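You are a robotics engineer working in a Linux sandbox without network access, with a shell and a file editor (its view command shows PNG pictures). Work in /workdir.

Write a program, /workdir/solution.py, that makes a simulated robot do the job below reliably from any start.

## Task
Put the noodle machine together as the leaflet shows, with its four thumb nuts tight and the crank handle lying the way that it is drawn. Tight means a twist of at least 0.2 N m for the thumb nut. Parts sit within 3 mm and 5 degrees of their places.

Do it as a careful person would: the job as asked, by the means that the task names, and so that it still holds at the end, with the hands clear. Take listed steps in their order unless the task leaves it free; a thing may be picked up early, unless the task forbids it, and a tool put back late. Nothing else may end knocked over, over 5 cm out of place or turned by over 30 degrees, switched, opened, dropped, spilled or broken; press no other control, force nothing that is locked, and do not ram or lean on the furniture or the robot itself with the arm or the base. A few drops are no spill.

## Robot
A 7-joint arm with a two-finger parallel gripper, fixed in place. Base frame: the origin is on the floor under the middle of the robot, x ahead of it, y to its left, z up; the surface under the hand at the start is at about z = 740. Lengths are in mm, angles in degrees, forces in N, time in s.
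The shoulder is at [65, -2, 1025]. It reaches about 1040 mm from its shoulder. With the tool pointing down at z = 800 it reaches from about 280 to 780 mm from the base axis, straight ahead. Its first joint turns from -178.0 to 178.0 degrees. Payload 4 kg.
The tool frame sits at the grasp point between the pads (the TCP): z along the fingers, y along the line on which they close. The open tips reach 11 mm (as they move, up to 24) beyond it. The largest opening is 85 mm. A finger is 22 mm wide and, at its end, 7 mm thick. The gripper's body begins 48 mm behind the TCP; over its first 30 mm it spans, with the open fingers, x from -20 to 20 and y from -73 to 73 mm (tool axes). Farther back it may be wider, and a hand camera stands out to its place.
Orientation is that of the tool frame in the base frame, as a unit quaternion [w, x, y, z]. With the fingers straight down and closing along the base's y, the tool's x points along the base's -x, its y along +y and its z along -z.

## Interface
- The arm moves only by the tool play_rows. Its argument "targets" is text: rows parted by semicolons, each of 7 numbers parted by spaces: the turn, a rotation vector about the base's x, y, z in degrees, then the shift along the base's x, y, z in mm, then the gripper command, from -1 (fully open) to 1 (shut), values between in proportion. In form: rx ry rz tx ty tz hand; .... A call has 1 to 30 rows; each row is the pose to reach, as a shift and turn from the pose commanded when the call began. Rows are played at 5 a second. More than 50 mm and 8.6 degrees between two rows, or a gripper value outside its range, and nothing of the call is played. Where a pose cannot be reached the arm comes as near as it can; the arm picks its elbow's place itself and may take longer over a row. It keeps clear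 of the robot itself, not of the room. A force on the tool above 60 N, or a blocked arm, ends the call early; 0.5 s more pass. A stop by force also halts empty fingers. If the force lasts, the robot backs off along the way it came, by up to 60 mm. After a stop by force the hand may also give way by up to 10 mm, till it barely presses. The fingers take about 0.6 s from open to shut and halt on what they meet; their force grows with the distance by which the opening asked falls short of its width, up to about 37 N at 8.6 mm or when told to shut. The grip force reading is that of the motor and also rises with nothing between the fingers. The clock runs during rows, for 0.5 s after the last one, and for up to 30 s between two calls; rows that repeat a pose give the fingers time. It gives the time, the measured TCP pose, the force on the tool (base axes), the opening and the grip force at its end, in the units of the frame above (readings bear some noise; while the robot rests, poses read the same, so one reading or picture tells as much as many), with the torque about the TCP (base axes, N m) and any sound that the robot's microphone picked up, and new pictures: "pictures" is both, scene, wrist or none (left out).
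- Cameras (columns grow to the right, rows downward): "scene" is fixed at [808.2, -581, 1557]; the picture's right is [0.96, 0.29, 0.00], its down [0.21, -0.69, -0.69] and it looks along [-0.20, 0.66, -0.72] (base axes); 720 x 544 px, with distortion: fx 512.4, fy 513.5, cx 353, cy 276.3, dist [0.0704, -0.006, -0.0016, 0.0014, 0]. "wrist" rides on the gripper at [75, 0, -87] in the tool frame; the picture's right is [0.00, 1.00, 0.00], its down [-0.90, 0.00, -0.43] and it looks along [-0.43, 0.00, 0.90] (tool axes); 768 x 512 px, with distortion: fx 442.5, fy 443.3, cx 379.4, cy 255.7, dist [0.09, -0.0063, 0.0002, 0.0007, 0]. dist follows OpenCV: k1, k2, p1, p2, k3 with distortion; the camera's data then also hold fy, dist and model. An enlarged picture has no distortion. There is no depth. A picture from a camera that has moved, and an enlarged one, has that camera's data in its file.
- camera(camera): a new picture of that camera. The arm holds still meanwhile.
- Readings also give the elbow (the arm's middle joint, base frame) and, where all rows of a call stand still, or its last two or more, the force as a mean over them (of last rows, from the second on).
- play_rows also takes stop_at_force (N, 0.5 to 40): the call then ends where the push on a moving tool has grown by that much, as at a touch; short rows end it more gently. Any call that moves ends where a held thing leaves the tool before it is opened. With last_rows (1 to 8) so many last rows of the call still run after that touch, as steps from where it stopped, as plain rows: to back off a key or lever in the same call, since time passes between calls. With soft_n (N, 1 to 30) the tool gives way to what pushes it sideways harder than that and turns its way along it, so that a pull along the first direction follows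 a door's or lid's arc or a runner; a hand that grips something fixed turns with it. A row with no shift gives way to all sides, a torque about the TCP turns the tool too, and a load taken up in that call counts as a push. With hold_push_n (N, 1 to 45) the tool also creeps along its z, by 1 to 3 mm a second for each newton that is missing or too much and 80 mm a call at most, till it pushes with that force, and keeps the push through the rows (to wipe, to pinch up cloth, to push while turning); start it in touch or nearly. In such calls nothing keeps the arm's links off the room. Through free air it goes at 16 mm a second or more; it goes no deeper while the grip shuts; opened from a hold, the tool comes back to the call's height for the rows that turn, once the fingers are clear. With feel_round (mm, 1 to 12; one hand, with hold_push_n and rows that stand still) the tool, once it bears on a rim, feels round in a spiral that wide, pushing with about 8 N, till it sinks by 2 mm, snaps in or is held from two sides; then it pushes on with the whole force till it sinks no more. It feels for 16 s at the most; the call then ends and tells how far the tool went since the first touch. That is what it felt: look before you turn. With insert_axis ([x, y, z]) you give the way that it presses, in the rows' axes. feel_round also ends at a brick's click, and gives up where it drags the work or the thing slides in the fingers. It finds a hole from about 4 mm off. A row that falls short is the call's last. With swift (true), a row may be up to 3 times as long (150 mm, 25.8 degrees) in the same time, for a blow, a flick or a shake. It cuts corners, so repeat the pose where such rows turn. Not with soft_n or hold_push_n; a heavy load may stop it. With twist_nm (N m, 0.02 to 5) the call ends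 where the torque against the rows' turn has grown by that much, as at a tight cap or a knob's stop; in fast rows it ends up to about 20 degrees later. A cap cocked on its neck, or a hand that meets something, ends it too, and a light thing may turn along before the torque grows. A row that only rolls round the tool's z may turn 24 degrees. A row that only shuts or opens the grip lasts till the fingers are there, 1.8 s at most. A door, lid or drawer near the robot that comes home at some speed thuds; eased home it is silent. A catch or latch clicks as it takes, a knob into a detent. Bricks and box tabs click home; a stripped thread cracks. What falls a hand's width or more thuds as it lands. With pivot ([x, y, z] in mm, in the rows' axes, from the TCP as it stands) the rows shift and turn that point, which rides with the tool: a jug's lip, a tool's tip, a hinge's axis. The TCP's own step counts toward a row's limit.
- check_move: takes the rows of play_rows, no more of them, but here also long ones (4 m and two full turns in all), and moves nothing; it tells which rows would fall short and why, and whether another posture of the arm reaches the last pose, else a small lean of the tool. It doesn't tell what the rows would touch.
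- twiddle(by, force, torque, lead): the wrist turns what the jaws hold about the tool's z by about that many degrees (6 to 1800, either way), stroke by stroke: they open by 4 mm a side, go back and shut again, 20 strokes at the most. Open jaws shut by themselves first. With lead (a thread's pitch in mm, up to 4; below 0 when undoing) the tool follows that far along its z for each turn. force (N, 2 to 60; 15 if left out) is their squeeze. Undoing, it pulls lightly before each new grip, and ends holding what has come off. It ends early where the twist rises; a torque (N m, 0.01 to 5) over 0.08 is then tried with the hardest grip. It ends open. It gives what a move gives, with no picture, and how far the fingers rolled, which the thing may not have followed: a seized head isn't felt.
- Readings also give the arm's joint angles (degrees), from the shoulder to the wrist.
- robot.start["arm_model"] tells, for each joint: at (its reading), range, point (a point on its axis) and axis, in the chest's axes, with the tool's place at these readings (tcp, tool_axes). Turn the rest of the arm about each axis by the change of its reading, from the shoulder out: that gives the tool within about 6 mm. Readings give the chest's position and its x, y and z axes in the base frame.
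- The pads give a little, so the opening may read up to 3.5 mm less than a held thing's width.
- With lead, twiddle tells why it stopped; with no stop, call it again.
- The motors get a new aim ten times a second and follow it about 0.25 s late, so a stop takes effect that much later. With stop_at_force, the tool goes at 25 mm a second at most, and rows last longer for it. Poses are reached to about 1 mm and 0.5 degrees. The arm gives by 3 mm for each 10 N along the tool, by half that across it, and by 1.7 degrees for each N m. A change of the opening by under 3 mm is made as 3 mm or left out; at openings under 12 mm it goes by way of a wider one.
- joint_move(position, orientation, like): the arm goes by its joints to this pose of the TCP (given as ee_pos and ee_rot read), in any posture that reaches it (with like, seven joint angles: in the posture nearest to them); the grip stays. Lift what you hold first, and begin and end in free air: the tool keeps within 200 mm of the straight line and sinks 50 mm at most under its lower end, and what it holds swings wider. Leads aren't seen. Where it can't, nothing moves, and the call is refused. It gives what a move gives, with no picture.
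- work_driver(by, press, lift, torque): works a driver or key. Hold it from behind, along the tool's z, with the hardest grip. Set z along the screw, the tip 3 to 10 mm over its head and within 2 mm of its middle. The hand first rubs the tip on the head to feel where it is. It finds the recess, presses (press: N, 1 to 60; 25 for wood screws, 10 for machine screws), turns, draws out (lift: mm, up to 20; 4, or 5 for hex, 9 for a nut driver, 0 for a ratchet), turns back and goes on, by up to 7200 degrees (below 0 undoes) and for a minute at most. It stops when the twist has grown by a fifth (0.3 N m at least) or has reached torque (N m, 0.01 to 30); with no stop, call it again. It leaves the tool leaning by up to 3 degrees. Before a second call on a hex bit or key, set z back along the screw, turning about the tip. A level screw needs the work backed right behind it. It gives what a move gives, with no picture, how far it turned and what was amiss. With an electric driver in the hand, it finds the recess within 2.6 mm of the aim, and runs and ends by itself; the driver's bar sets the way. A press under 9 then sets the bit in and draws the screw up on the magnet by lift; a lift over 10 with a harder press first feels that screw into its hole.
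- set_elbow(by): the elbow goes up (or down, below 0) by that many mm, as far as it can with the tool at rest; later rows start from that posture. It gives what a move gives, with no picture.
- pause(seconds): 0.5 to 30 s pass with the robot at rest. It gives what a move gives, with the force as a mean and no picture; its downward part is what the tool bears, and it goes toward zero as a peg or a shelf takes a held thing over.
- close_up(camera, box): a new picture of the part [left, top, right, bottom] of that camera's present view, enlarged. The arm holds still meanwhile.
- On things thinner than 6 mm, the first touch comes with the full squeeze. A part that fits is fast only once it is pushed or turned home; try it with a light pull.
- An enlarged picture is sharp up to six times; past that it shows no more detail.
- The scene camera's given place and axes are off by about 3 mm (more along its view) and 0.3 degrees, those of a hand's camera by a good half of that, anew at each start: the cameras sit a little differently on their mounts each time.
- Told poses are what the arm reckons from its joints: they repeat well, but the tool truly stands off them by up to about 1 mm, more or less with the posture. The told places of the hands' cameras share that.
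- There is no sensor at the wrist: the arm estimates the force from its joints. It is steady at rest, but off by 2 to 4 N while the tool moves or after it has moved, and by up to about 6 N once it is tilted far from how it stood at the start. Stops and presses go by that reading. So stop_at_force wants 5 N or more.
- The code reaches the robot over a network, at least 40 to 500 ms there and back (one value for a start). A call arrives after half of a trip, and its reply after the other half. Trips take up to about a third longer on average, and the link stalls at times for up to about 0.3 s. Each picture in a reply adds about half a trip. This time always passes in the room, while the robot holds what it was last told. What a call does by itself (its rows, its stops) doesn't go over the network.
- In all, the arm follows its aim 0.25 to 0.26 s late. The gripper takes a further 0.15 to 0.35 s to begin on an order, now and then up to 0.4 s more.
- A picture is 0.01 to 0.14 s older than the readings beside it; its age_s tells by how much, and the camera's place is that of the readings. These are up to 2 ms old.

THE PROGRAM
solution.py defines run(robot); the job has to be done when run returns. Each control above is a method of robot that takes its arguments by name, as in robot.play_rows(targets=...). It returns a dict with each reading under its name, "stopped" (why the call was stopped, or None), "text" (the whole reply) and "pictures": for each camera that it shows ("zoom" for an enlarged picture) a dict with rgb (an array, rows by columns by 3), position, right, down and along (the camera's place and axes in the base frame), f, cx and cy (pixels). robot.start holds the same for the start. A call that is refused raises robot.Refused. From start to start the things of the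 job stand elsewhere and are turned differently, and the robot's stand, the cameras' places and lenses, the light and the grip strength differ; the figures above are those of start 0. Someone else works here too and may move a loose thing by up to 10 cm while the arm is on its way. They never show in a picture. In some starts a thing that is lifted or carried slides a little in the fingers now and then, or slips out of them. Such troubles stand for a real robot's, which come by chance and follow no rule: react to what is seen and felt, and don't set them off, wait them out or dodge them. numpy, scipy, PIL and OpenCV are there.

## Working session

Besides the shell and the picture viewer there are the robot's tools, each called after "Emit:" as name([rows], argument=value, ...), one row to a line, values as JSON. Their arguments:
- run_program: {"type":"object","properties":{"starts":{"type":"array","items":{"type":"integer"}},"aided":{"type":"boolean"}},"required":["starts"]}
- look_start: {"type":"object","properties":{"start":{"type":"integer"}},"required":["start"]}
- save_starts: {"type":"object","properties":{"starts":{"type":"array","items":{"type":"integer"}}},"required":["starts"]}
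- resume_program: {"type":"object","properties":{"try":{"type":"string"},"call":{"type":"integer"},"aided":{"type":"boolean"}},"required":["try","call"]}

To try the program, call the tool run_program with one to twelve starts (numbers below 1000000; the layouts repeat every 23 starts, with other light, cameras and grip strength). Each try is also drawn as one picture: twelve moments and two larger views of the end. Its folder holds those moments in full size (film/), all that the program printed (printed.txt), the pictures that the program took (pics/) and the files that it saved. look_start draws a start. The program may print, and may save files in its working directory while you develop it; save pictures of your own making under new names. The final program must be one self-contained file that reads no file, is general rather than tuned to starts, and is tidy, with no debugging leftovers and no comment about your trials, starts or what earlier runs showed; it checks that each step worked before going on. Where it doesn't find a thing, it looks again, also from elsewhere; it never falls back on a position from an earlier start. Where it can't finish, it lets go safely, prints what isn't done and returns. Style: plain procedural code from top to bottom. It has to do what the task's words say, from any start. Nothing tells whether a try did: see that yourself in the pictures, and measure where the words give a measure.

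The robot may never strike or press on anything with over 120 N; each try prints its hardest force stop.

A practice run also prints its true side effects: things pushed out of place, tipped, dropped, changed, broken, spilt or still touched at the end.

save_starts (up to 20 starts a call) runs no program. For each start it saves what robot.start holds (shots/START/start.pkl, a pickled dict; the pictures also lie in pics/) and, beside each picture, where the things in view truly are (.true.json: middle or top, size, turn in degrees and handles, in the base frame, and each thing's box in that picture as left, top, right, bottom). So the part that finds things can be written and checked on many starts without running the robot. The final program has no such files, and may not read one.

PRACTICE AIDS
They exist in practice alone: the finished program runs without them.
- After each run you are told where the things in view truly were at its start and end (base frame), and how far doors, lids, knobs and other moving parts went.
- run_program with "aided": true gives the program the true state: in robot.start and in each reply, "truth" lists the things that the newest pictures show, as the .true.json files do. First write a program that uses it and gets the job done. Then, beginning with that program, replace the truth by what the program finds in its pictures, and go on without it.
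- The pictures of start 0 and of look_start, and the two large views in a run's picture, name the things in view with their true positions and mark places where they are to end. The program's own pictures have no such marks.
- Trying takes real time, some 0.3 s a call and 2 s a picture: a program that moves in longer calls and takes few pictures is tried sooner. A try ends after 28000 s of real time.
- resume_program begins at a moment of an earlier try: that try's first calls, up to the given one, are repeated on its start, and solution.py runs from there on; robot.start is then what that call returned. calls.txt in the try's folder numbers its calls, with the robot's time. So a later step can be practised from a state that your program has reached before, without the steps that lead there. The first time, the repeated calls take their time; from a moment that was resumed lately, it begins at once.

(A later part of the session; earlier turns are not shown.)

View /tmp/m.png

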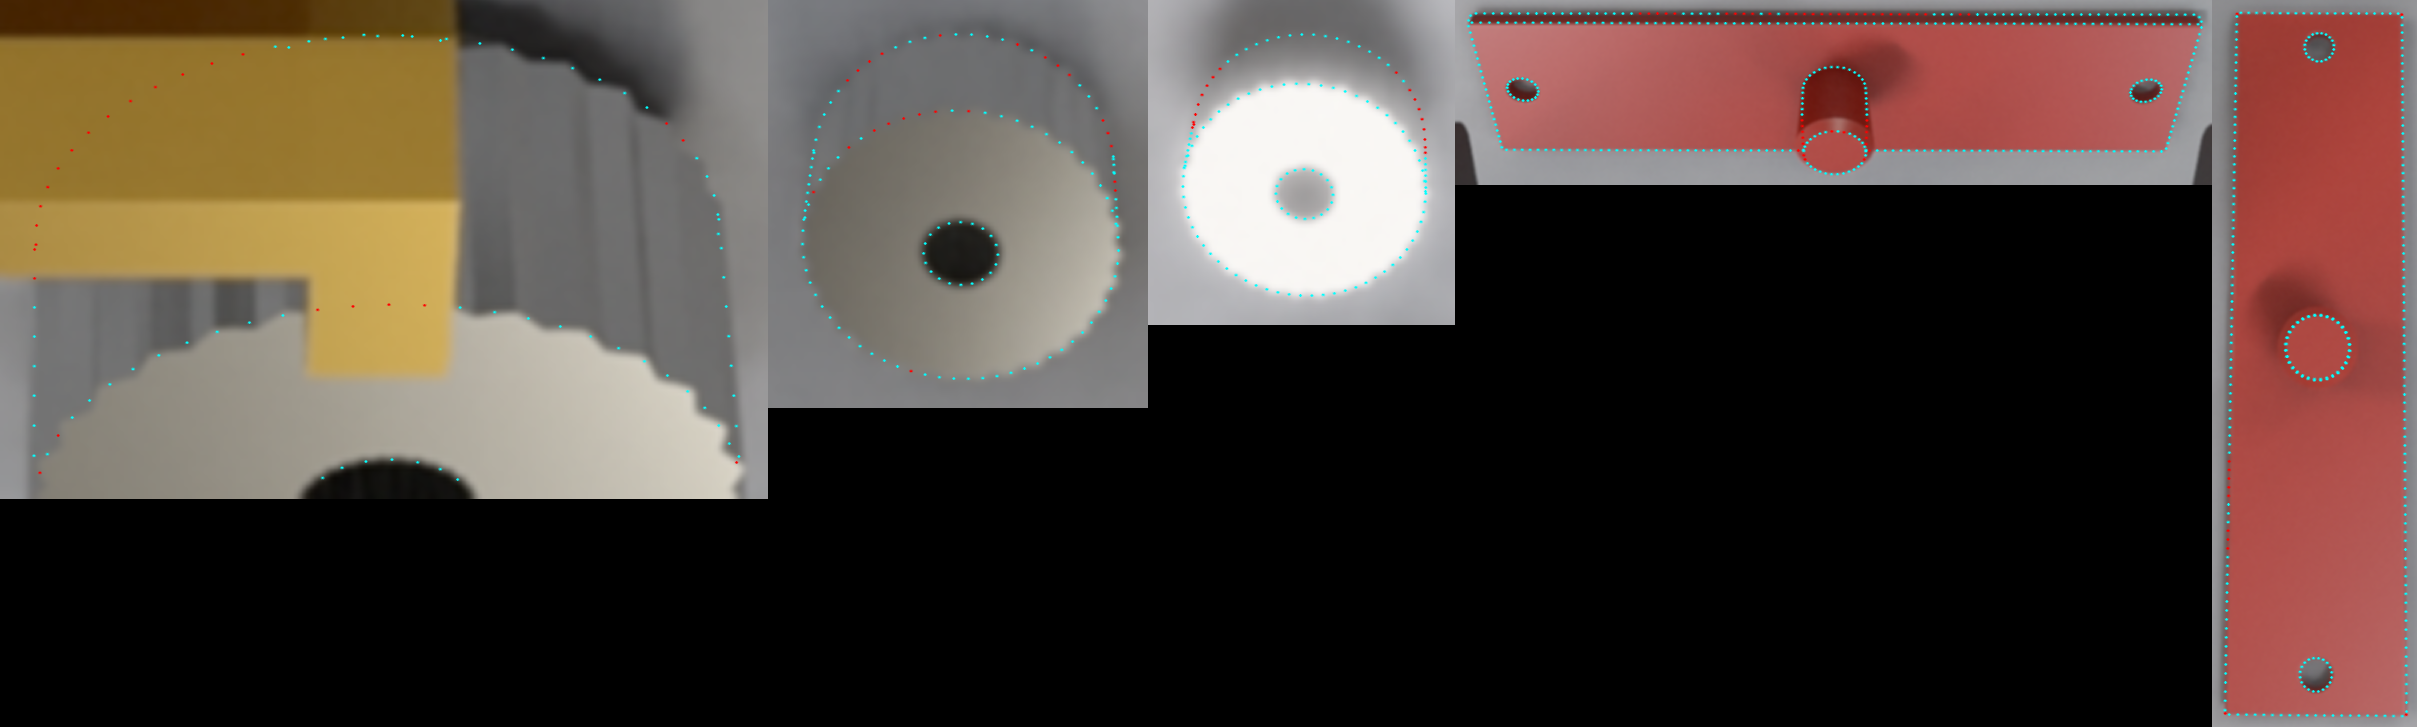

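```bash
cd /workdir && ls && wc -l src/*.py
```

```text
dev
pics
runs
shots
solution.py
src
start0
  160 src/a_geometry.py
  137 src/b_parts.py
  166 src/c_vision.py
   83 src/c_wsearch.py
  148 src/d_arm.py
  128 src/e_plan.py
  160 src/f_survey.py
  140 src/g_handle.py
   22 src/h_job.py
 1144 total
```

```bash
cd /workdir && cat src/a_geometry.py src/b_parts.py
```

```text
import itertools

import cv2
import numpy as np
from scipy import fft
from scipy.optimize import least_squares
from scipy.spatial import ConvexHull
from scipy.spatial.transform import Rotation

# ---------------------------------------------------------------- poses and solids


def turn(vector):
    """Rotation matrix of a rotation vector in degrees."""
    return cv2.Rodrigues(np.radians(np.asarray(vector, float)))[0]


def turn_of(matrix):
    return Rotation.from_matrix(matrix[:3, :3]).as_rotvec(degrees=True)


def pose(x=0.0, y=0.0, z=0.0, yaw=0.0, pitch=0.0, roll=0.0):
    T = np.eye(4)
    T[:3, :3] = turn([0, 0, yaw]) @ turn([0, pitch, 0]) @ turn([roll, 0, 0])
    T[:3, 3] = x, y, z
    return T


def inverse(T):
    return np.linalg.inv(T)


def apply(T, points):
    return np.asarray(points, float) @ T[:3, :3].T + T[:3, 3]


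def shifted(T, vector):
    out = T.copy()
    out[:3, 3] += vector
    return out


def nudge(step):
    """Pose of a small step: three shifts and a rotation vector."""
    T = np.eye(4)
    T[:3, :3] = turn(step[3:])
    T[:3, 3] = step[:3]
    return T


def step_of(T):
    return np.r_[T[:3, 3], turn_of(T)]


def heading(T, axis=0):
    return np.degrees(np.arctan2(T[1, axis], T[0, axis]))


def wrap(angle, period=360.0):
    return (angle + period / 2) % period - period / 2


def box(x0, x1, y0, y1, z0, z1):
    return np.array(list(itertools.product((x0, x1), (y0, y1), (z0, z1))), float)


def slab(x0, x1, outline):
    """A convex (y, z) outline drawn out along x."""
    return np.array([(x, y, z) for x in (x0, x1) for y, z in outline], float)


def lathe(profile, x=0.0, y=0.0, sides=32):
    """A convex (radius, z) profile turned about an upright axis."""
    angles = np.arange(sides) * 2 * np.pi / sides
    grow = 1 / np.cos(np.pi / sides) ** 0.75
    return np.array([(x + grow * r * np.cos(a), y + grow * r * np.sin(a), z) for r, z in profile for a in angles])


def along_x(points, y=0.0, z=0.0):
    return points[:, [2, 0, 1]] + [0, y, z]


def mirrored(solids, axis):
    flip = np.ones(3)
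    flip[axis] = -1
    return solids + [s * flip for s in solids]


def depth_in(shape, points):
    """How far each point lies inside the shape; below zero it is outside."""
    height = points @ shape['planes'][:, :3].T + shape['planes'][:, 3]
    return -np.maximum.reduceat(height, shape['first'], axis=1).min(axis=1)


def hull_shape(solids):
    planes = []
    for solid in solids:
        equations = ConvexHull(solid).equations
        planes.append(equations[np.unique(equations.round(3) + 0.0, axis=0, return_index=True)[1]])
    corners = np.vstack(solids)
    middle = (corners.min(0) + corners.max(0)) / 2
    return {'solids': solids, 'planes': np.vstack(planes), 'first': np.cumsum([0] + [len(p) for p in planes[:-1]]),
            'low': corners.min(0), 'high': corners.max(0), 'middle': middle,
            'radius': np.linalg.norm(corners - middle, axis=1).max()}


def make_shape(solids, marks=(), spacing=2.0):
    """A union of convex solids, with points along its edges and along the closed lines marked on it."""
    shape = hull_shape(solids)
    lines, offset = [], 0
    for solid in solids:
        hull = ConvexHull(solid)
        for i, (corners, others) in enumerate(zip(hull.simplices, hull.neighbors)):
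            for k, j in enumerate(others):
                n1, n2 = hull.equations[i, :3], hull.equations[j, :3]
                if j > i and n1 @ n2 < 0.9999:
                    lines.append((*(np.delete(corners, k) + offset), n1, n2, 0 if n1 @ n2 > 0.96 else 1))
        offset += len(solid)
    for mark in marks:
        lines += [(offset + k, offset + (k + 1) % len(mark), np.zeros(3), np.zeros(3), 2) for k in range(len(mark))]
        offset += len(mark)
    corners = np.vstack(list(solids) + list(marks))
    rows = []
    for a, b, n1, n2, kind in lines:
        length = np.linalg.norm(corners[b] - corners[a])
        count = max(1, int(round(length / spacing)))
        rows += [(a, b, (k + 0.5) / count, *n1, *n2, kind, length / count) for k in range(count)]
    rows = np.array(rows)
    a, b = corners[rows[:, 0].astype(int)], corners[rows[:, 1].astype(int)]
    points = a + rows[:, 2:3] * (b - a)
    tangent = (b - a) / np.linalg.norm(b - a, axis=1)[:, None]
    side = np.cross(tangent, rows[:, 3:6])
    buried = sum(depth_in(shape, points + 0.2 * (np.cos(t) * rows[:, 3:6] + np.sin(t) * side)) > 0
                 for t in np.radians(np.arange(5, 360, 10)))
    kind = rows[:, 9]
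    keep = (kind == 2) | (kind == 0) & (buried <= 18) | (kind == 1) & (abs(buried - 18) > 0) & (buried < 34)
    shape.update(points=points[keep], tangent=tangent[keep], n1=rows[keep, 3:6], n2=rows[keep, 6:9],
                 sharp=kind[keep] > 0, length=rows[keep, 10], source=rows[keep, :3])
    return shape


def blocked(shape, T, points, eye):
    """Which points the shape, standing at T, hides from the eye."""
    back = inverse(T)
    points, eye = apply(back, points), apply(back, eye)
    rays = eye - points
    reach = np.linalg.norm(rays, axis=1)
    rays /= reach[:, None]
    near = np.linalg.norm(np.cross(shape['middle'] - points, rays), axis=1) < shape['radius']
    out = np.zeros(len(points), bool)
    if near.any():
        planes = shape['planes'].astype(np.float32)
        height = points[near].astype(np.float32) @ planes[:, :3].T + planes[:, 3] + 0.08
        slope = rays[near].astype(np.float32) @ planes[:, :3].T
        slope[slope == 0] = 1e-9
        cross = -height / slope
        enter = np.maximum.reduceat(np.where(slope < 0, cross, 0), shape['first'], axis=1)
        leave = np.minimum.reduceat(np.where(slope > 0, cross, np.inf), shape['first'], axis=1)
        out[near] = ((leave > np.maximum(enter, 0) + 0.05) & (enter < reach[near, None])).any(axis=1)
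    return out


# ---------------------------------------------------------------- the parts, each standing on z = 0

TABLE = 740.0
STUDS = [(x, y) for x in (-75, 75) for y in (-24.5, 24.5)]
SOCKET = (128, 0, 58)
CRADLE_NOTCHES = [('smooth roller', -92.9, 23.8), ('smooth roller', -22.9, 23.8),
                  ('ribbed roller', 40.9, 21.8), ('ribbed roller', 96.9, 21.8)]


def ring(radius, x, y, z):
    return lathe([(radius, z)], x, y, 20)


def frame_shape():
    """The origin lies under the smooth rollers, x runs along them to the gearbox, y to the chute."""
    wall = [box(69, 81, -112, 105, 14, 32), box(69, 81, -112, -12.5, 32, 44), box(69, 81, 12.5, 105, 32, 70),
            slab(69, 81, [(-112, 44), (-87.4, 44), (-87.4, 70), (-89.1, 74), (-112, 74)]),
            slab(69, 81, [(-78.6, 44), (-61.4, 44), (-61.4, 70), (-63.1, 74), (-76.9, 74), (-78.6, 70)]),
            slab(69, 81, [(-52.6, 44), (-12.5, 44), (-12.5, 74), (-50.9, 74), (-52.6, 70)]),
            box(69, 81, -36, -12.5, 74, 107), box(69, 81, 12.5, 36, 70, 107)]
    wall += mirrored([np.vstack([box(69, 81, 12.5, 36, 107, 107), box(70.7, 79.3, 14.2, 36, 111, 111)])[::2],
                      lathe([(3, 111), (3, 131), (2, 133)], 75, 24.5, 24)], 1)
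    wall += [lathe([(3, z), (3, z + 8), (1.3, z + 12)], 75, y, 24) for y, z in ((-100, 74), (72, 70))]
    rest = [box(-99.5, 134.5, -129.3, 107.3, 0, 13.5), box(101.3, 128, -19.8, 19.8, 13.5, 75.8),
            box(-69, 69, -127.7, -123.9, 13.5, 19), box(-69, 69, -35.1, -31.3, 13.5, 19)]
    marks = [along_x(ring(r, 0, 0, SOCKET[0] + 0.2), 0, SOCKET[2]) for r in (6.5, 10.5)]
    return make_shape(mirrored(wall, 0) + rest, marks, 3.0)


def block_shape():
    horn = slab(-10.8, 10.8, [(6.4, 20), (12, 20), (12, 39), (8.4, 39), (6.4, 35)])
    flange = np.array([(x, y, z) for y in (12, 17) for x, z in ((10.8, 0), (10.8, 39), (6.8, 39), (6.8, 3), (8.3, 0))])
    return make_shape(mirrored([horn] + mirrored([flange], 0), 1) + [box(-10.8, 10.8, -12, 12, 0, 20)], (), 1.2)


def catcher_shape():
    rims = mirrored([box(64.4, 66.9, -42.9, 42.9, 2.5, 14)], 0) + mirrored([box(-64.4, 64.4, 40.4, 42.9, 2.5, 14)], 1)
    return make_shape([box(-66.9, 66.9, -42.9, 42.9, 0, 2.5), box(-19.7, 19.7, -43, -38.3, 14, 35.6)] + rims)


def crank_shape():
    """The origin lies where the square shaft leaves the hub."""
    shaft = np.vstack([box(-21.5, 0, -4, 4, 5, 13), box(-24, -24, -2.5, 2.5, 6.5, 11.5)[:4]])
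    handle = along_x(lathe([(7, 15), (9, 19), (9, 66), (7, 70)]), -65.5, 9)
    return make_shape([shaft, box(0, 17, -9, 9, 0, 18), box(8, 15, -73.5, -9, 2, 16), handle], (), 1.5)


def roller_shape(*profiles):
    """The origin lies on the axis, midway between the bearings."""
    return make_shape([along_x(lathe(profile, sides=24)) for profile in profiles])


def cradle_shape():
    posts = [(-118.6, -99.5), (-86.3, -29.5), (-16.3, 36.3), (45.5, 92.4), (101.6, 118.6)]
    rail = [box(70, 79.8, -118.6, 118.6, 0, 18)] + [box(70, 79.8, a, b, 18, 26.3) for a, b in posts]
    return make_shape(mirrored(rail, 0) + [box(-70, 70, y - 6.3, y + 6.3, 0, 3.7) for y in (-58, 69)], (), 3.0)


def leaflet_shape():
    """The origin lies in the middle of the board's foot; the board leans back along y."""
    lean = pose(roll=60)
    panels = [(-201.5 + 80.7 * k, -122 + 80.7 * k, 8 + 88 * row, 94.5 + 88 * row) for k in range(5) for row in (1, 2)]
    panels += [(-201.5, -122, 8, 94.5), (-121, 39.5, 8, 94.5), (40.5, 201, 8, 94.5)]
    marks = [apply(lean, [(a, c, 0.2), (b, c, 0.2), (b, d, 0.2), (a, d, 0.2)]) for a, b, c, d in panels]
    return make_shape([slab(-210, 210, [(0, 0), (148.5, 257.2), (150, 256), (3, 0)])], marks, 10.0)


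SHAPES = {
    'leaflet': leaflet_shape(),
    'frame': frame_shape(),
    'cradle': cradle_shape(),
    'catcher': catcher_shape(),
    'ribbed roller': roller_shape([(4, -85.5), (4, 85.5)], [(5, -67.8), (7, -66.2), (7, 66.2), (5, 67.8)], [(10, -53), (10, 53)],
                                  *[[(12, side * x), (12, side * (x + 3))] for side in (-1, 1) for x in range(3, 54, 6)]),
    'smooth roller': roller_shape([(5.9, -89.5), (5.9, 98.1)], [(6, -63.4), (9.4, -60.6), (9.4, 60.6), (6, 63.4)],
                                  [(18.85, -53.4), (18.85, 53.4)], [(20, 88), (20, 95.6)]),
    'bearing block': block_shape(),
    'clamp bar': make_shape([box(-9.9, 9.9, -35.9, 35.9, 0, 9.9)], [ring(3.75, 0, y, 9.9) for y in (-24.5, 24.5)], 1.2),
    'thumb nut': make_shape([lathe([(12.8, 3.5), (12.8, 15)]), lathe([(9, 0), (9, 3.5)])], [ring(3.25, 0, 0, 15)], 1.2),
    'finger guard': make_shape([box(-84, 84, -21, 21, 0, 3), lathe([(7.6, 3), (7.6, 22), (6.8, 23.8)])],
                               [ring(3.7, x, 0, 3) for x in (-75, 75)]),
    'feed chute': make_shape([box(-84, 84, -32, 32, 0, 3)] + mirrored([box(54, 57, -32, 32, 3, 24)], 0),
                             [ring(3.7, x, 0, 3) for x in (-75, 75)]),
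    'crank handle': crank_shape(),
}


# ---------------------------------------------------------------- the hand, in the tool frame

WRIST_CAMERA = pose(75, 0, -87) @ pose(pitch=-25.43) @ pose(yaw=90)
HANDS = {}


def tip_length(width):
    """How far the finger tips reach beyond the grasp point at this opening."""
    return 11 + 0.96 * (np.sqrt(57.15 ** 2 - (width / 2 - 4.9) ** 2) - 43.04)


def skin(solid, spacing):
    """Points spread over the surface of a convex solid."""
    points = []
    for a, b, c in solid[ConvexHull(solid).simplices]:
        count = int(max(np.linalg.norm(b - a), np.linalg.norm(c - a), np.linalg.norm(c - b)) / spacing) + 1
        u, v = np.mgrid[:count + 1, :count + 1].reshape(2, -1, 1) / count
        points.append((a + u * (b - a) + v * (c - a))[(u + v)[:, 0] < 1.0001])
    points = np.vstack([solid] + points)
    return np.vstack([solid, points[np.unique(np.floor(points / spacing), axis=0, return_index=True)[1]]])


def hand_shape(width):
    width = int(round(np.clip(width, 0, 85)))
    if width not in HANDS:
        y, z = width / 2, tip_length(width)
        fingers = mirrored([box(-11, 11, y, y + 7, z - 37.5, z), box(-9, 9, y + 7, y + 13.5, z - 40, z - 4),
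                            slab(-14, 14, [(y + 1, z - 38), (y + 14, z - 36), (y + 32, z - 43), (y + 34, z - 52), (y + 1, z - 52)]),
                            slab(-20, 20, [(y, z - 43), (y + 13, z - 40), (20, -90), (7, -82)]),
                            slab(-12, 12, [(y + 20, z - 48), (y + 33, z - 48), (68, -60 - 0.45 * width), (30, -95)])], 1)
        body = [box(-20, 20, -20, 20, -80, -50), lathe([(30, -68), (38, -85), (38, -180)], sides=12),
                apply(WRIST_CAMERA, box(-14, 14, -14, 14, -30, -2)), box(30, 79, -46, 46, -175, -120),
                box(-57, -33, -18, 18, -122, -84), lathe([(46, -180), (46, -350)], sides=12)]
        HANDS[width] = hull_shape(fingers)
        HANDS[width]['skin'] = np.vstack([skin(s, 3.5) for s in fingers + body[:1]] + [skin(s, 7) for s in body[1:5]]
                                         + [skin(body[5], 18)])
    return HANDS[width]


def clearance(points, things, enough=25.0):
    """The least distance from the points to the things, up to enough."""
    least = enough
    for shape, T in things:
        local = apply(inverse(T), points)
        local = local[((local > shape['low'] - least) & (local < shape['high'] + least)).all(1)]
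        if len(local):
            least = min(least, -depth_in(shape, local).max())
    return least
```

```bash
cd /workdir && cat src/c_vision.py src/c_wsearch.py src/d_arm.py
```

```text
# ---------------------------------------------------------------- fitting shapes to pictures


def make_view(picture):
    """A picture with its camera's pose, its lens and its colour gradients."""
    T = np.eye(4)
    T[:3, :3] = Rotation.from_matrix(np.column_stack([picture[k] for k in ('right', 'down', 'along')])).as_matrix()
    T[:3, 3] = picture['position']
    smooth = cv2.GaussianBlur(picture['rgb'].astype(np.float32), (0, 0), 0.8)
    toned = 16 * np.sqrt(smooth + 12)
    gx = cv2.Sobel(toned, cv2.CV_32F, 1, 0, scale=0.125)
    gy = cv2.Sobel(toned, cv2.CV_32F, 0, 1, scale=0.125)
    tensor = np.dstack([(gx * gx).mean(2), (gx * gy).mean(2), (gy * gy).mean(2)])
    grain = float(np.sqrt(np.percentile(tensor[..., 0] + tensor[..., 2], 30)))
    return {'told': T, 'T': T, 'rgb': smooth, 'tensor': tensor, 'grain': max(grain, 0.25), 'hand': [],
            'lens': (picture['f'], picture.get('fy', picture['f']), picture['cx'], picture['cy']),
            'dist': np.array(picture.get('dist', np.zeros(5)), float)}


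def project(view, points):
    local = (points - view['T'][:3, 3]) @ view['T'][:3, :3]
    depth = np.maximum(local[..., 2], 1.0)
    x, y = np.clip(local[..., 0] / depth, -1.5, 1.5), np.clip(local[..., 1] / depth, -1.5, 1.5)
    k, (fx, fy, cx, cy) = view['dist'], view['lens']
    r2 = x * x + y * y
    gain = 1 + k[0] * r2 + k[1] * r2 * r2
    return np.stack([cx + fx * (x * gain + 2 * k[2] * x * y + k[3] * (r2 + 2 * x * x)),
                     cy + fy * (y * gain + k[2] * (r2 + 2 * y * y) + 2 * k[3] * x * y)], -1)


def on_plane(view, pixels, z):
    fx, fy, cx, cy = view['lens']
    lens = np.array([[fx, 0, cx], [0, fy, cy], [0, 0, 1]])
    flat = cv2.undistortPoints(np.asarray(pixels, float).reshape(-1, 1, 2), lens, view['dist'])[:, 0]
    rays = np.c_[flat, np.ones(len(flat))] @ view['T'][:3, :3].T
    return view['T'][:3, 3] + rays * ((z - view['T'][2, 3]) / np.minimum(rays[:, 2], -1e-3))[:, None]


def in_picture(view, pixels, margin=4):
    rows, columns = view['rgb'].shape[:2]
    return ((pixels > margin) & (pixels < [columns - 1 - margin, rows - 1 - margin])).all(-1)


def read(image, pixels, how=cv2.INTER_LINEAR):
    pixels = pixels.astype(np.float32)
    return cv2.remap(image, pixels[..., 0], pixels[..., 1], how, borderMode=cv2.BORDER_REPLICATE)


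def visible_edges(shape, T, view, others=()):
    """Indices of the shape's edge points that the view shows."""
    eye = view['T'][:3, 3]
    sight = apply(inverse(T), eye) - shape['points']
    outline = (shape['n1'] * sight).sum(1) * (shape['n2'] * sight).sum(1) < 0
    across = np.linalg.norm(np.cross(shape['tangent'], sight), axis=1) > 0.25 * np.linalg.norm(sight, axis=1)
    points = apply(T, shape['points'])
    index = np.flatnonzero((shape['sharp'] | outline) & across & in_picture(view, project(view, points)))
    for blocker, place in [(shape, T), *view['hand'], *others]:
        index = index[~blocked(blocker, place, points[index], eye)]
    return index


def edge_profiles(shape, T, view, index, span):
    """Edge strength across each projected edge point, in steps of half a pixel."""
    points = apply(T, shape['points'][index])
    pixels = project(view, points)
    run = project(view, points + 0.1 * shape['tangent'][index] @ T[:3, :3].T) - pixels
    scale = np.linalg.norm(run, axis=1)
    run /= scale[:, None]
    normal = run[:, ::-1] * [1, -1]
    offsets = np.arange(-2 * span, 2 * span + 1) / 2
    line = pixels[:, None] + offsets[:, None] * normal[:, None]
    tensor = sum(read(view['tensor'], line + k * run[:, None], cv2.INTER_CUBIC) for k in (-1, 0, 1)) / 3
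    nx, ny = normal[:, :1], normal[:, 1:]
    over = tensor[..., 0] * nx * nx + 2 * tensor[..., 1] * nx * ny + tensor[..., 2] * ny * ny
    lengthwise = tensor[..., 0] + tensor[..., 2] - over
    strength = np.sqrt(np.maximum(over, 0))
    pure = np.maximum(strength - 1.5 * np.sqrt(np.maximum(lengthwise, 0)) - view['grain'], 0)
    before, here, after = strength[:, :-2], strength[:, 1:-1], strength[:, 2:]
    peak = (here > before) & (here >= after) & in_picture(view, line[:, 1:-1], 2)
    where = offsets[1:-1] + 0.25 * (before - after) / np.minimum(before + after - 2 * here, -1e-6) * peak
    worth = peak * pure[:, 1:-1] / (pure[:, 1:-1] + 1.0 + 2 * view['grain'])
    weight = np.minimum(1.0, 10 * scale * shape['length'][index] / 4)
    return {'points': points, 'pixels': pixels, 'normal': normal, 'where': where, 'worth': worth, 'weight': weight,
            'slack': np.clip(view['lens'][0] / np.linalg.norm(points - view['T'][:3, 3], axis=1) / 2.2, 1, 2)}


def nearest_edges(profile, width):
    """The best edge near each point: its offset in pixels and how much it counts."""
    merit = profile['worth'] * np.exp(-0.5 * (profile['where'] / (width * profile['slack'][:, None])) ** 2)
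    best = merit.argmax(1)[:, None]
    return np.take_along_axis(profile['where'], best, 1)[:, 0], np.take_along_axis(merit, best, 1)[:, 0]


def sensitivity(view, profile, pivot):
    """Pixels across each edge for each mm and degree that the shape moves in the pivot's axes."""
    local = apply(inverse(pivot), profile['points'])
    moved = [project(view, apply(pivot @ nudge(0.02 * step), local)) for step in np.eye(6)]
    return np.column_stack([((m - profile['pixels']) * profile['normal']).sum(1) / 0.02 for m in moved])


def coarse_step(shape, T, views, indices, pivot, reach):
    """The step within the given reach (mm and degrees in the pivot's axes) that lays most edges on edges."""
    free = np.flatnonzero(reach)
    slopes = [sensitivity(v, edge_profiles(shape, T, v, i, 2), pivot)[:, free] for v, i in zip(views, indices)]
    typical = np.percentile(abs(np.vstack(slopes)), 80, axis=0) * reach[free]
    pitch = max(1.2, (np.prod(2 * typical + 1) / 6000) ** (1 / len(free)))
    axes = [np.linspace(-r, r, 2 * int(np.ceil(t / pitch)) + 1) for r, t in zip(reach[free], typical)]
    grid = np.stack(np.meshgrid(*axes), -1).reshape(-1, len(free)).astype(np.float32)
    score = np.zeros(len(grid))
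    for view, index, slope in zip(views, indices, slopes):
        pick = np.linspace(0, len(index) - 1, min(len(index), 500)).astype(int)
        span = int(min(90, (abs(slope) @ reach[free]).max())) + 3
        profile = edge_profiles(shape, T, view, index[pick], span)
        near = profile['worth'].astype(np.float32)
        for k in range(1, int(3 * pitch) + 1):
            fade = profile['worth'] * np.exp(-0.5 * (k / (1.5 * pitch)) ** 2)
            near[:, k:] = np.maximum(near[:, k:], fade[:, :-k])
            near[:, :-k] = np.maximum(near[:, :-k], fade[:, k:])
        near = (near - 0.5 * near.mean(1, keepdims=True)) * profile['weight'][:, None]
        column = np.clip(np.rint(2 * grid @ slope[pick].T.astype(np.float32)).astype(int) + 2 * span - 1, 0, 4 * span - 2)
        score += near[np.arange(len(pick)), column].sum(1)
    step = np.zeros(6)
    step[free] = grid[np.argmax(score * (1 - 0.03 * ((grid / reach[free]) ** 2).sum(1)))]
    return step


def refine(shape, local, views, pivot, step, spread, others):
    """Draw the shape's edges onto the nearest edges in the views, ever more narrowly."""
    stiffness = np.diag(1 / np.square(spread, dtype=float))
    for stage, width in enumerate((2.5, 1.8, 1.3, 1.0, 0.8, 0.8)):
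        now = pivot @ nudge(step)
        if stage in (0, 2):
            indices = [visible_edges(shape, now @ local, view, others) for view in views]
        matrix, vector, found, total = stiffness.copy(), -stiffness @ step, 0.0, 5.0
        for view, index in zip(views, indices):
            if len(index) > 5:
                profile = edge_profiles(shape, now @ local, view, index, int(4.5 * width) + 1)
                offset, merit = nearest_edges(profile, width)
                slope = sensitivity(view, profile, now)
                weight = merit * profile['weight'] / profile['slack'] ** 2
                matrix += slope.T @ (slope * weight[:, None])
                vector += slope.T @ (offset * weight)
                found += merit @ profile['weight']
                total += profile['weight'].sum()
        step = step + np.linalg.solve(matrix, vector)
    return pivot @ nudge(step) @ local, found / total


def fit(shape, T, views, spread, reach=None, pivot=None, others=()):
    """Fit the shape's pose to the views. Returns it with the share of its edges that lie on edges.

    spread says how far each of the six motions may go, and reach how far to search, both in the pivot's axes.
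    """
    pivot = T if pivot is None else pivot
    seen = [(view, visible_edges(shape, T, view, others)) for view in views]
    views, indices = [v for v, i in seen if len(i) > 5], [i for v, i in seen if len(i) > 5]
    best = refine(shape, inverse(pivot) @ T, views, pivot, np.zeros(6), spread, others)
    if views and reach is not None:
        step = coarse_step(shape, T, views, indices, pivot, np.array(reach, float))
        if abs(step - step_of(inverse(pivot) @ best[0] @ inverse(T) @ pivot)).max() > 0.6:
            other = refine(shape, inverse(pivot) @ T, views, pivot, step, spread, others)
            if other[1] > 1.05 * best[1]:
                return other
    return best


# ---------------------------------------------------------------- searching the table

CELL = 2.0
ON_TABLE = [5, 5, 0.6, 0.1, 0.1, 5]
YAW_PERIOD = {'thumb nut': 1, 'bearing block': 180, 'clamp bar': 180, 'finger guard': 180, 'feed chute': 180,
              'ribbed roller': 180}


def edge_directions(view):
    if 'directions' not in view:
        strength = np.sqrt(view['tensor'][..., 0] + view['tensor'][..., 2]) + 1e-6
        worth = np.maximum(strength - view['grain'], 0)
        worth /= worth + 1.0 + 2 * view['grain']
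        view['directions'] = view['tensor'] * (worth / strength ** 2)[..., None]
    return view['directions']


def edge_map(views, grid, z, blockers):
    """The views' edges laid on a level plane, each as a complex number: its strength at twice its direction."""
    total, count = np.zeros(grid.shape[:2], np.complex64), np.zeros(grid.shape[:2], np.float32)
    coarse = np.dstack([grid[2::5, 2::5], np.full(grid[2::5, 2::5].shape[:2], z)])
    for view in views:
        pixels = project(view, coarse).astype(np.float32)
        shown = in_picture(view, pixels)
        for shape, T in view['hand'] + blockers:
            shown[shown] = ~blocked(shape, T, coarse[shown], view['T'][:3, 3])
        if not shown.any():
            continue
        by_row, by_column = np.gradient(pixels, axis=(0, 1))
        scale = np.median(np.linalg.norm(by_column[shown], axis=1)) / 5
        pixels, a, b, shown = (cv2.resize(m.astype(np.float32), grid.shape[1::-1]) for m in (pixels, by_column, by_row, shown))
        xx, xy, yy = np.moveaxis(read(cv2.GaussianBlur(edge_directions(view), (0, 0), 0.5 * scale), pixels), 2, 0)
        aa, ab, bb = (xx * p[..., 0] * q[..., 0] + xy * (p[..., 0] * q[..., 1] + p[..., 1] * q[..., 0]) + yy * p[..., 1] * q[..., 1]
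                      for p, q in ((a, a), (a, b), (b, b)))
        weight = (shown > 0.9) * min(scale, 2.0)
        total += weight * (xx + yy) * (aa - bb + 2j * ab) / (aa + bb + 1e-9)
        count += weight
    return total / np.maximum(count + 0.5, 2)


def search_area(views, middle, reach, blockers=()):
    ticks = CELL * np.arange(-10 * np.ceil(reach / CELL / 10), 10 * np.ceil(reach / CELL / 10))
    return {'views': views, 'grid': np.dstack(np.meshgrid(middle[0] + ticks, middle[1] + ticks)), 'blockers': list(blockers), 'maps': {}}


def candidates(name, rest, search, count):
    """Likely poses of a part that rests in the given way: the peaks of its edges' match, seen from above."""
    shape = SHAPES[name]
    points, tangent = apply(rest, shape['points']), shape['tangent'] @ rest[:3, :3].T
    up1, up2 = shape['n1'] @ rest[2, :3], shape['n2'] @ rest[2, :3]
    shown = np.where(shape['sharp'], (np.maximum(up1, up2) > 0.5) | (abs(shape['n1']).sum(1) == 0), up1 * up2 <= 0)
    shown &= (abs(tangent[:, 2]) < 0.3) & ~blocked(shape, rest, points, np.array([0, 0, 5000.0]))
    points, weight = points[shown], shape['length'][shown]
    facing = np.arctan2(tangent[shown, 0], -tangent[shown, 1])
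    weight = weight / np.sqrt((np.cos(2 * (facing - facing[:, None])) > 0) @ weight)
    weight /= weight.sum()
    levels = TABLE + 4 * np.round(points[:, 2] / 4 - 0.01) + 0.5
    grid, maps, size = search['grid'], search['maps'], len(search['grid'])
    layers = [z for z in np.unique(levels) if weight[levels == z].sum() > 0.04]
    for z in layers:
        if z not in maps:
            maps[z] = fft.fft2(edge_map(search['views'], grid, z, search['blockers']))
    period = YAW_PERIOD.get(name, 360)
    yaws = np.linspace(0, period, int(period / np.clip(200 / np.hypot(*points[:, :2].T).max(), 2, 10)) or 1, endpoint=False)
    if name == 'leaflet':
        yaws = yaws[abs(wrap(yaws + 90 - np.degrees(np.arctan2(*grid[size // 2, size // 2, ::-1])))) < 65]
    best, best_yaw = np.full((size, size), -1.0), np.zeros((size, size))
    for yaw in yaws:
        cells = np.rint(points @ turn([0, 0, yaw])[:2].T / CELL).astype(int) % size
        spectrum = 0
        for z in layers:
            kernel, on = np.zeros((size, size), np.complex64), levels == z
            np.add.at(kernel, (cells[on, 1], cells[on, 0]), weight[on] * np.exp(2j * (facing[on] + np.radians(yaw))))
            spectrum = spectrum + maps[z] * fft.fft2(kernel).conj()
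        match = fft.ifft2(spectrum).real
        best_yaw[match > best] = yaw
        best = np.maximum(best, match)
    apart = 41 if name == 'leaflet' else 7
    rows, columns = np.nonzero(best == cv2.dilate(best, np.ones((apart, apart), np.uint8)))
    order = np.argsort(-best[rows, columns])[:count]
    return [pose(*grid[r, c], TABLE, best_yaw[r, c]) @ rest for r, c in zip(rows[order], columns[order])]


# ---------------------------------------------------------------- the arm

STATE = {}
UPPER_ARM, FOREARM, WRIST_TO_TCP = 420.8, 314.4, 309.5
FULL_STRETCH = 723.0
DOWN = pose(roll=180)


class Trouble(Exception):
    """A step did not work."""


def take_reading(reply):
    w, x, y, z = reply['ee_rot']
    tool = np.eye(4)
    tool[:3, :3] = Rotation.from_quat([x, y, z, w]).as_matrix()
    tool[:3, 3] = reply['ee_pos']
    STATE.update(reply=reply, tool=tool, width=reply['grip_width'])
    return reply


def wrist_from_shoulder(T):
    return T[:3, 3] - WRIST_TO_TCP * T[:3, 2] - STATE['shoulder']


def joints_for(T):
    """Joint angles for a tool pose with the elbow straight up; None where the arm does not get there."""
    wrist = wrist_from_shoulder(T)
    span = np.linalg.norm(wrist)
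    if not 260 < span <= FULL_STRETCH + 0.5 or np.hypot(*wrist[:2]) < 170:
        return None
    azimuth = np.degrees(np.arctan2(wrist[1], wrist[0]))
    elbow = 180 - np.degrees(np.arccos((UPPER_ARM ** 2 + FOREARM ** 2 - span ** 2) / (2 * UPPER_ARM * FOREARM)))
    raised = np.arccos((UPPER_ARM ** 2 + span ** 2 - FOREARM ** 2) / (2 * UPPER_ARM * span))
    shoulder = np.degrees(np.arccos(wrist[2] / span) - raised)
    M = (pose(yaw=azimuth, pitch=shoulder + elbow).T @ T @ pose(yaw=180))[:3, :3]
    side = 1 if M[0, 2] >= 0 else -1
    bend = side * np.degrees(np.arccos(np.clip(M[2, 2], -1, 1)))
    roll = -np.degrees(np.arctan2(side * M[1, 2], side * M[0, 2]))
    twist = -np.degrees(np.arctan2(side * M[2, 1], -side * M[2, 0]))
    if abs(bend) > 110 or abs(twist) > 166:
        return None
    return np.array([azimuth, shoulder, 0, elbow, roll, bend, twist])


def strain(T):
    """How awkward a pose is for the arm."""
    q = joints_for(T)
    if q is None:
        return np.inf
    return (max(0, abs(q[6]) - 110) / 40) ** 2 + (max(0, 25 - q[5]) / 10) ** 2 + (max(0, 42 - q[3]) / 14) ** 2


def to_polar(T, twist_near):
    """A tool pose as azimuth, radius, height, lean (two numbers) and twist, seen from the arm's first axis."""
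    offset = T[:3, 3] - STATE['shoulder']
    azimuth = np.degrees(np.arctan2(offset[1], offset[0]))
    R = turn([0, 0, -azimuth]) @ T[:3, :3]
    axis = np.cross([0, 0, -1], R[:, 2])
    lean = axis * np.degrees(np.arctan2(np.linalg.norm(axis), -R[2, 2])) / max(np.linalg.norm(axis), 1e-9)
    twist = twist_near + wrap(heading(turn(-lean) @ R) - twist_near)
    return np.array([azimuth, np.hypot(*offset[:2]), T[2, 3], lean[0], lean[1], twist])


def from_polar(polar):
    azimuth, radius, height, lean_x, lean_y, twist = polar
    base = pose(*STATE['shoulder'][:2], 0, azimuth) @ pose(radius, 0, height)
    return base @ nudge([0, 0, 0, lean_x, lean_y, 0]) @ pose(yaw=twist) @ DOWN


def within_reach(T):
    """The pose, drawn toward the robot as far as the arm's length asks."""
    wrist = wrist_from_shoulder(T)
    radius = np.hypot(*wrist[:2])
    excess = radius - np.sqrt(max(FULL_STRETCH ** 2 - wrist[2] ** 2, 1.0))
    return shifted(T, [*(-max(excess, 0) * wrist[:2] / radius), 0])


def grip_command(width):
    return float(np.clip(1 - 2 * width / 85.0, -1, 1))


def between(A, B, share):
    T = shifted(A, share * (B[:3, 3] - A[:3, 3]))
    T[:3, :3] = turn(share * turn_of(B[:3, :3] @ A[:3, :3].T)) @ A[:3, :3]
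    return T


def play(rows, **options):
    """Play tool poses as rows, thirty to a call, until a call is stopped."""
    base = STATE['tool']
    for first in range(0, len(rows), 30):
        lines = [[*turn_of(T[:3, :3] @ base[:3, :3].T), *(T[:3, 3] - base[:3, 3]), STATE['grip']] for T in rows[first:first + 30]]
        text = '; '.join(' '.join('%.3f' % value for value in line) for line in lines)
        reply = take_reading(STATE['robot'].play_rows(targets=text, **options))
        if reply['stopped']:
            break
        base = rows[min(first + 29, len(rows) - 1)]
    return reply


def follow(path, pace=44.0, **options):
    """Go through the poses at up to pace mm a row, gently at both ends."""
    path = [STATE['tool']] + list(path)
    legs = [max(np.linalg.norm(B[:3, 3] - A[:3, 3]) / pace, np.linalg.norm(turn_of(B @ inverse(A))) / 8.0, 1e-6)
            for A, B in zip(path, path[1:])]
    marks = np.r_[0, np.cumsum(legs)]
    steps = np.ones(int(np.ceil(marks[-1])) + (2 if marks[-1] > 1 else 0))
    if len(steps) > 2:
        steps[[0, -1]] = 0.4
    places = np.interp(np.cumsum(steps) / steps.sum() * marks[-1], marks, np.arange(len(path)))
    rows = [between(path[min(int(p), len(legs) - 1)], path[min(int(p) + 1, len(legs))], p - min(int(p), len(legs) - 1)) for p in places]
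    return play(rows, **options)


def pose_error(T):
    return np.linalg.norm(T[:3, 3] - STATE['tool'][:3, 3]), np.linalg.norm(turn_of(T @ inverse(STATE['tool'])))


def settle(T, distance=0.25, angle=0.15):
    """Trim the tool onto a pose that it nearly has."""
    for _ in range(3):
        off, turned = pose_error(T)
        if off < distance and turned < angle:
            return
        follow([T])


def set_opening(width):
    STATE['grip'] = grip_command(width)
    return play([STATE['tool']] * 2)


def route(goal, height, inward):
    """Poses that go up to the height, round the robot, and down to the goal."""
    q = joints_for(goal)
    a = to_polar(STATE['tool'], STATE['reply']['joint angles'][6])
    b = to_polar(goal, 0 if q is None else q[6])
    top_a, top_b = a.copy(), b.copy()
    top_a[2], top_b[2] = max(a[2], height), max(b[2], height)
    path = []
    for p, r, bulge in ((a, top_a, 0), (top_a, top_b, inward), (top_b, b, 0)):
        count = int(np.max(abs(r - p) / [2.0, 20, 20, 5, 5, 8]) + bulge / 10) + 1
        for share in np.arange(1, count + 1) / count:
            path.append(within_reach(from_polar(p + share * (r - p) - [0, bulge * np.sin(np.pi * share), 0, 0, 0, 0])))
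    return path[:-1] + [goal]
```

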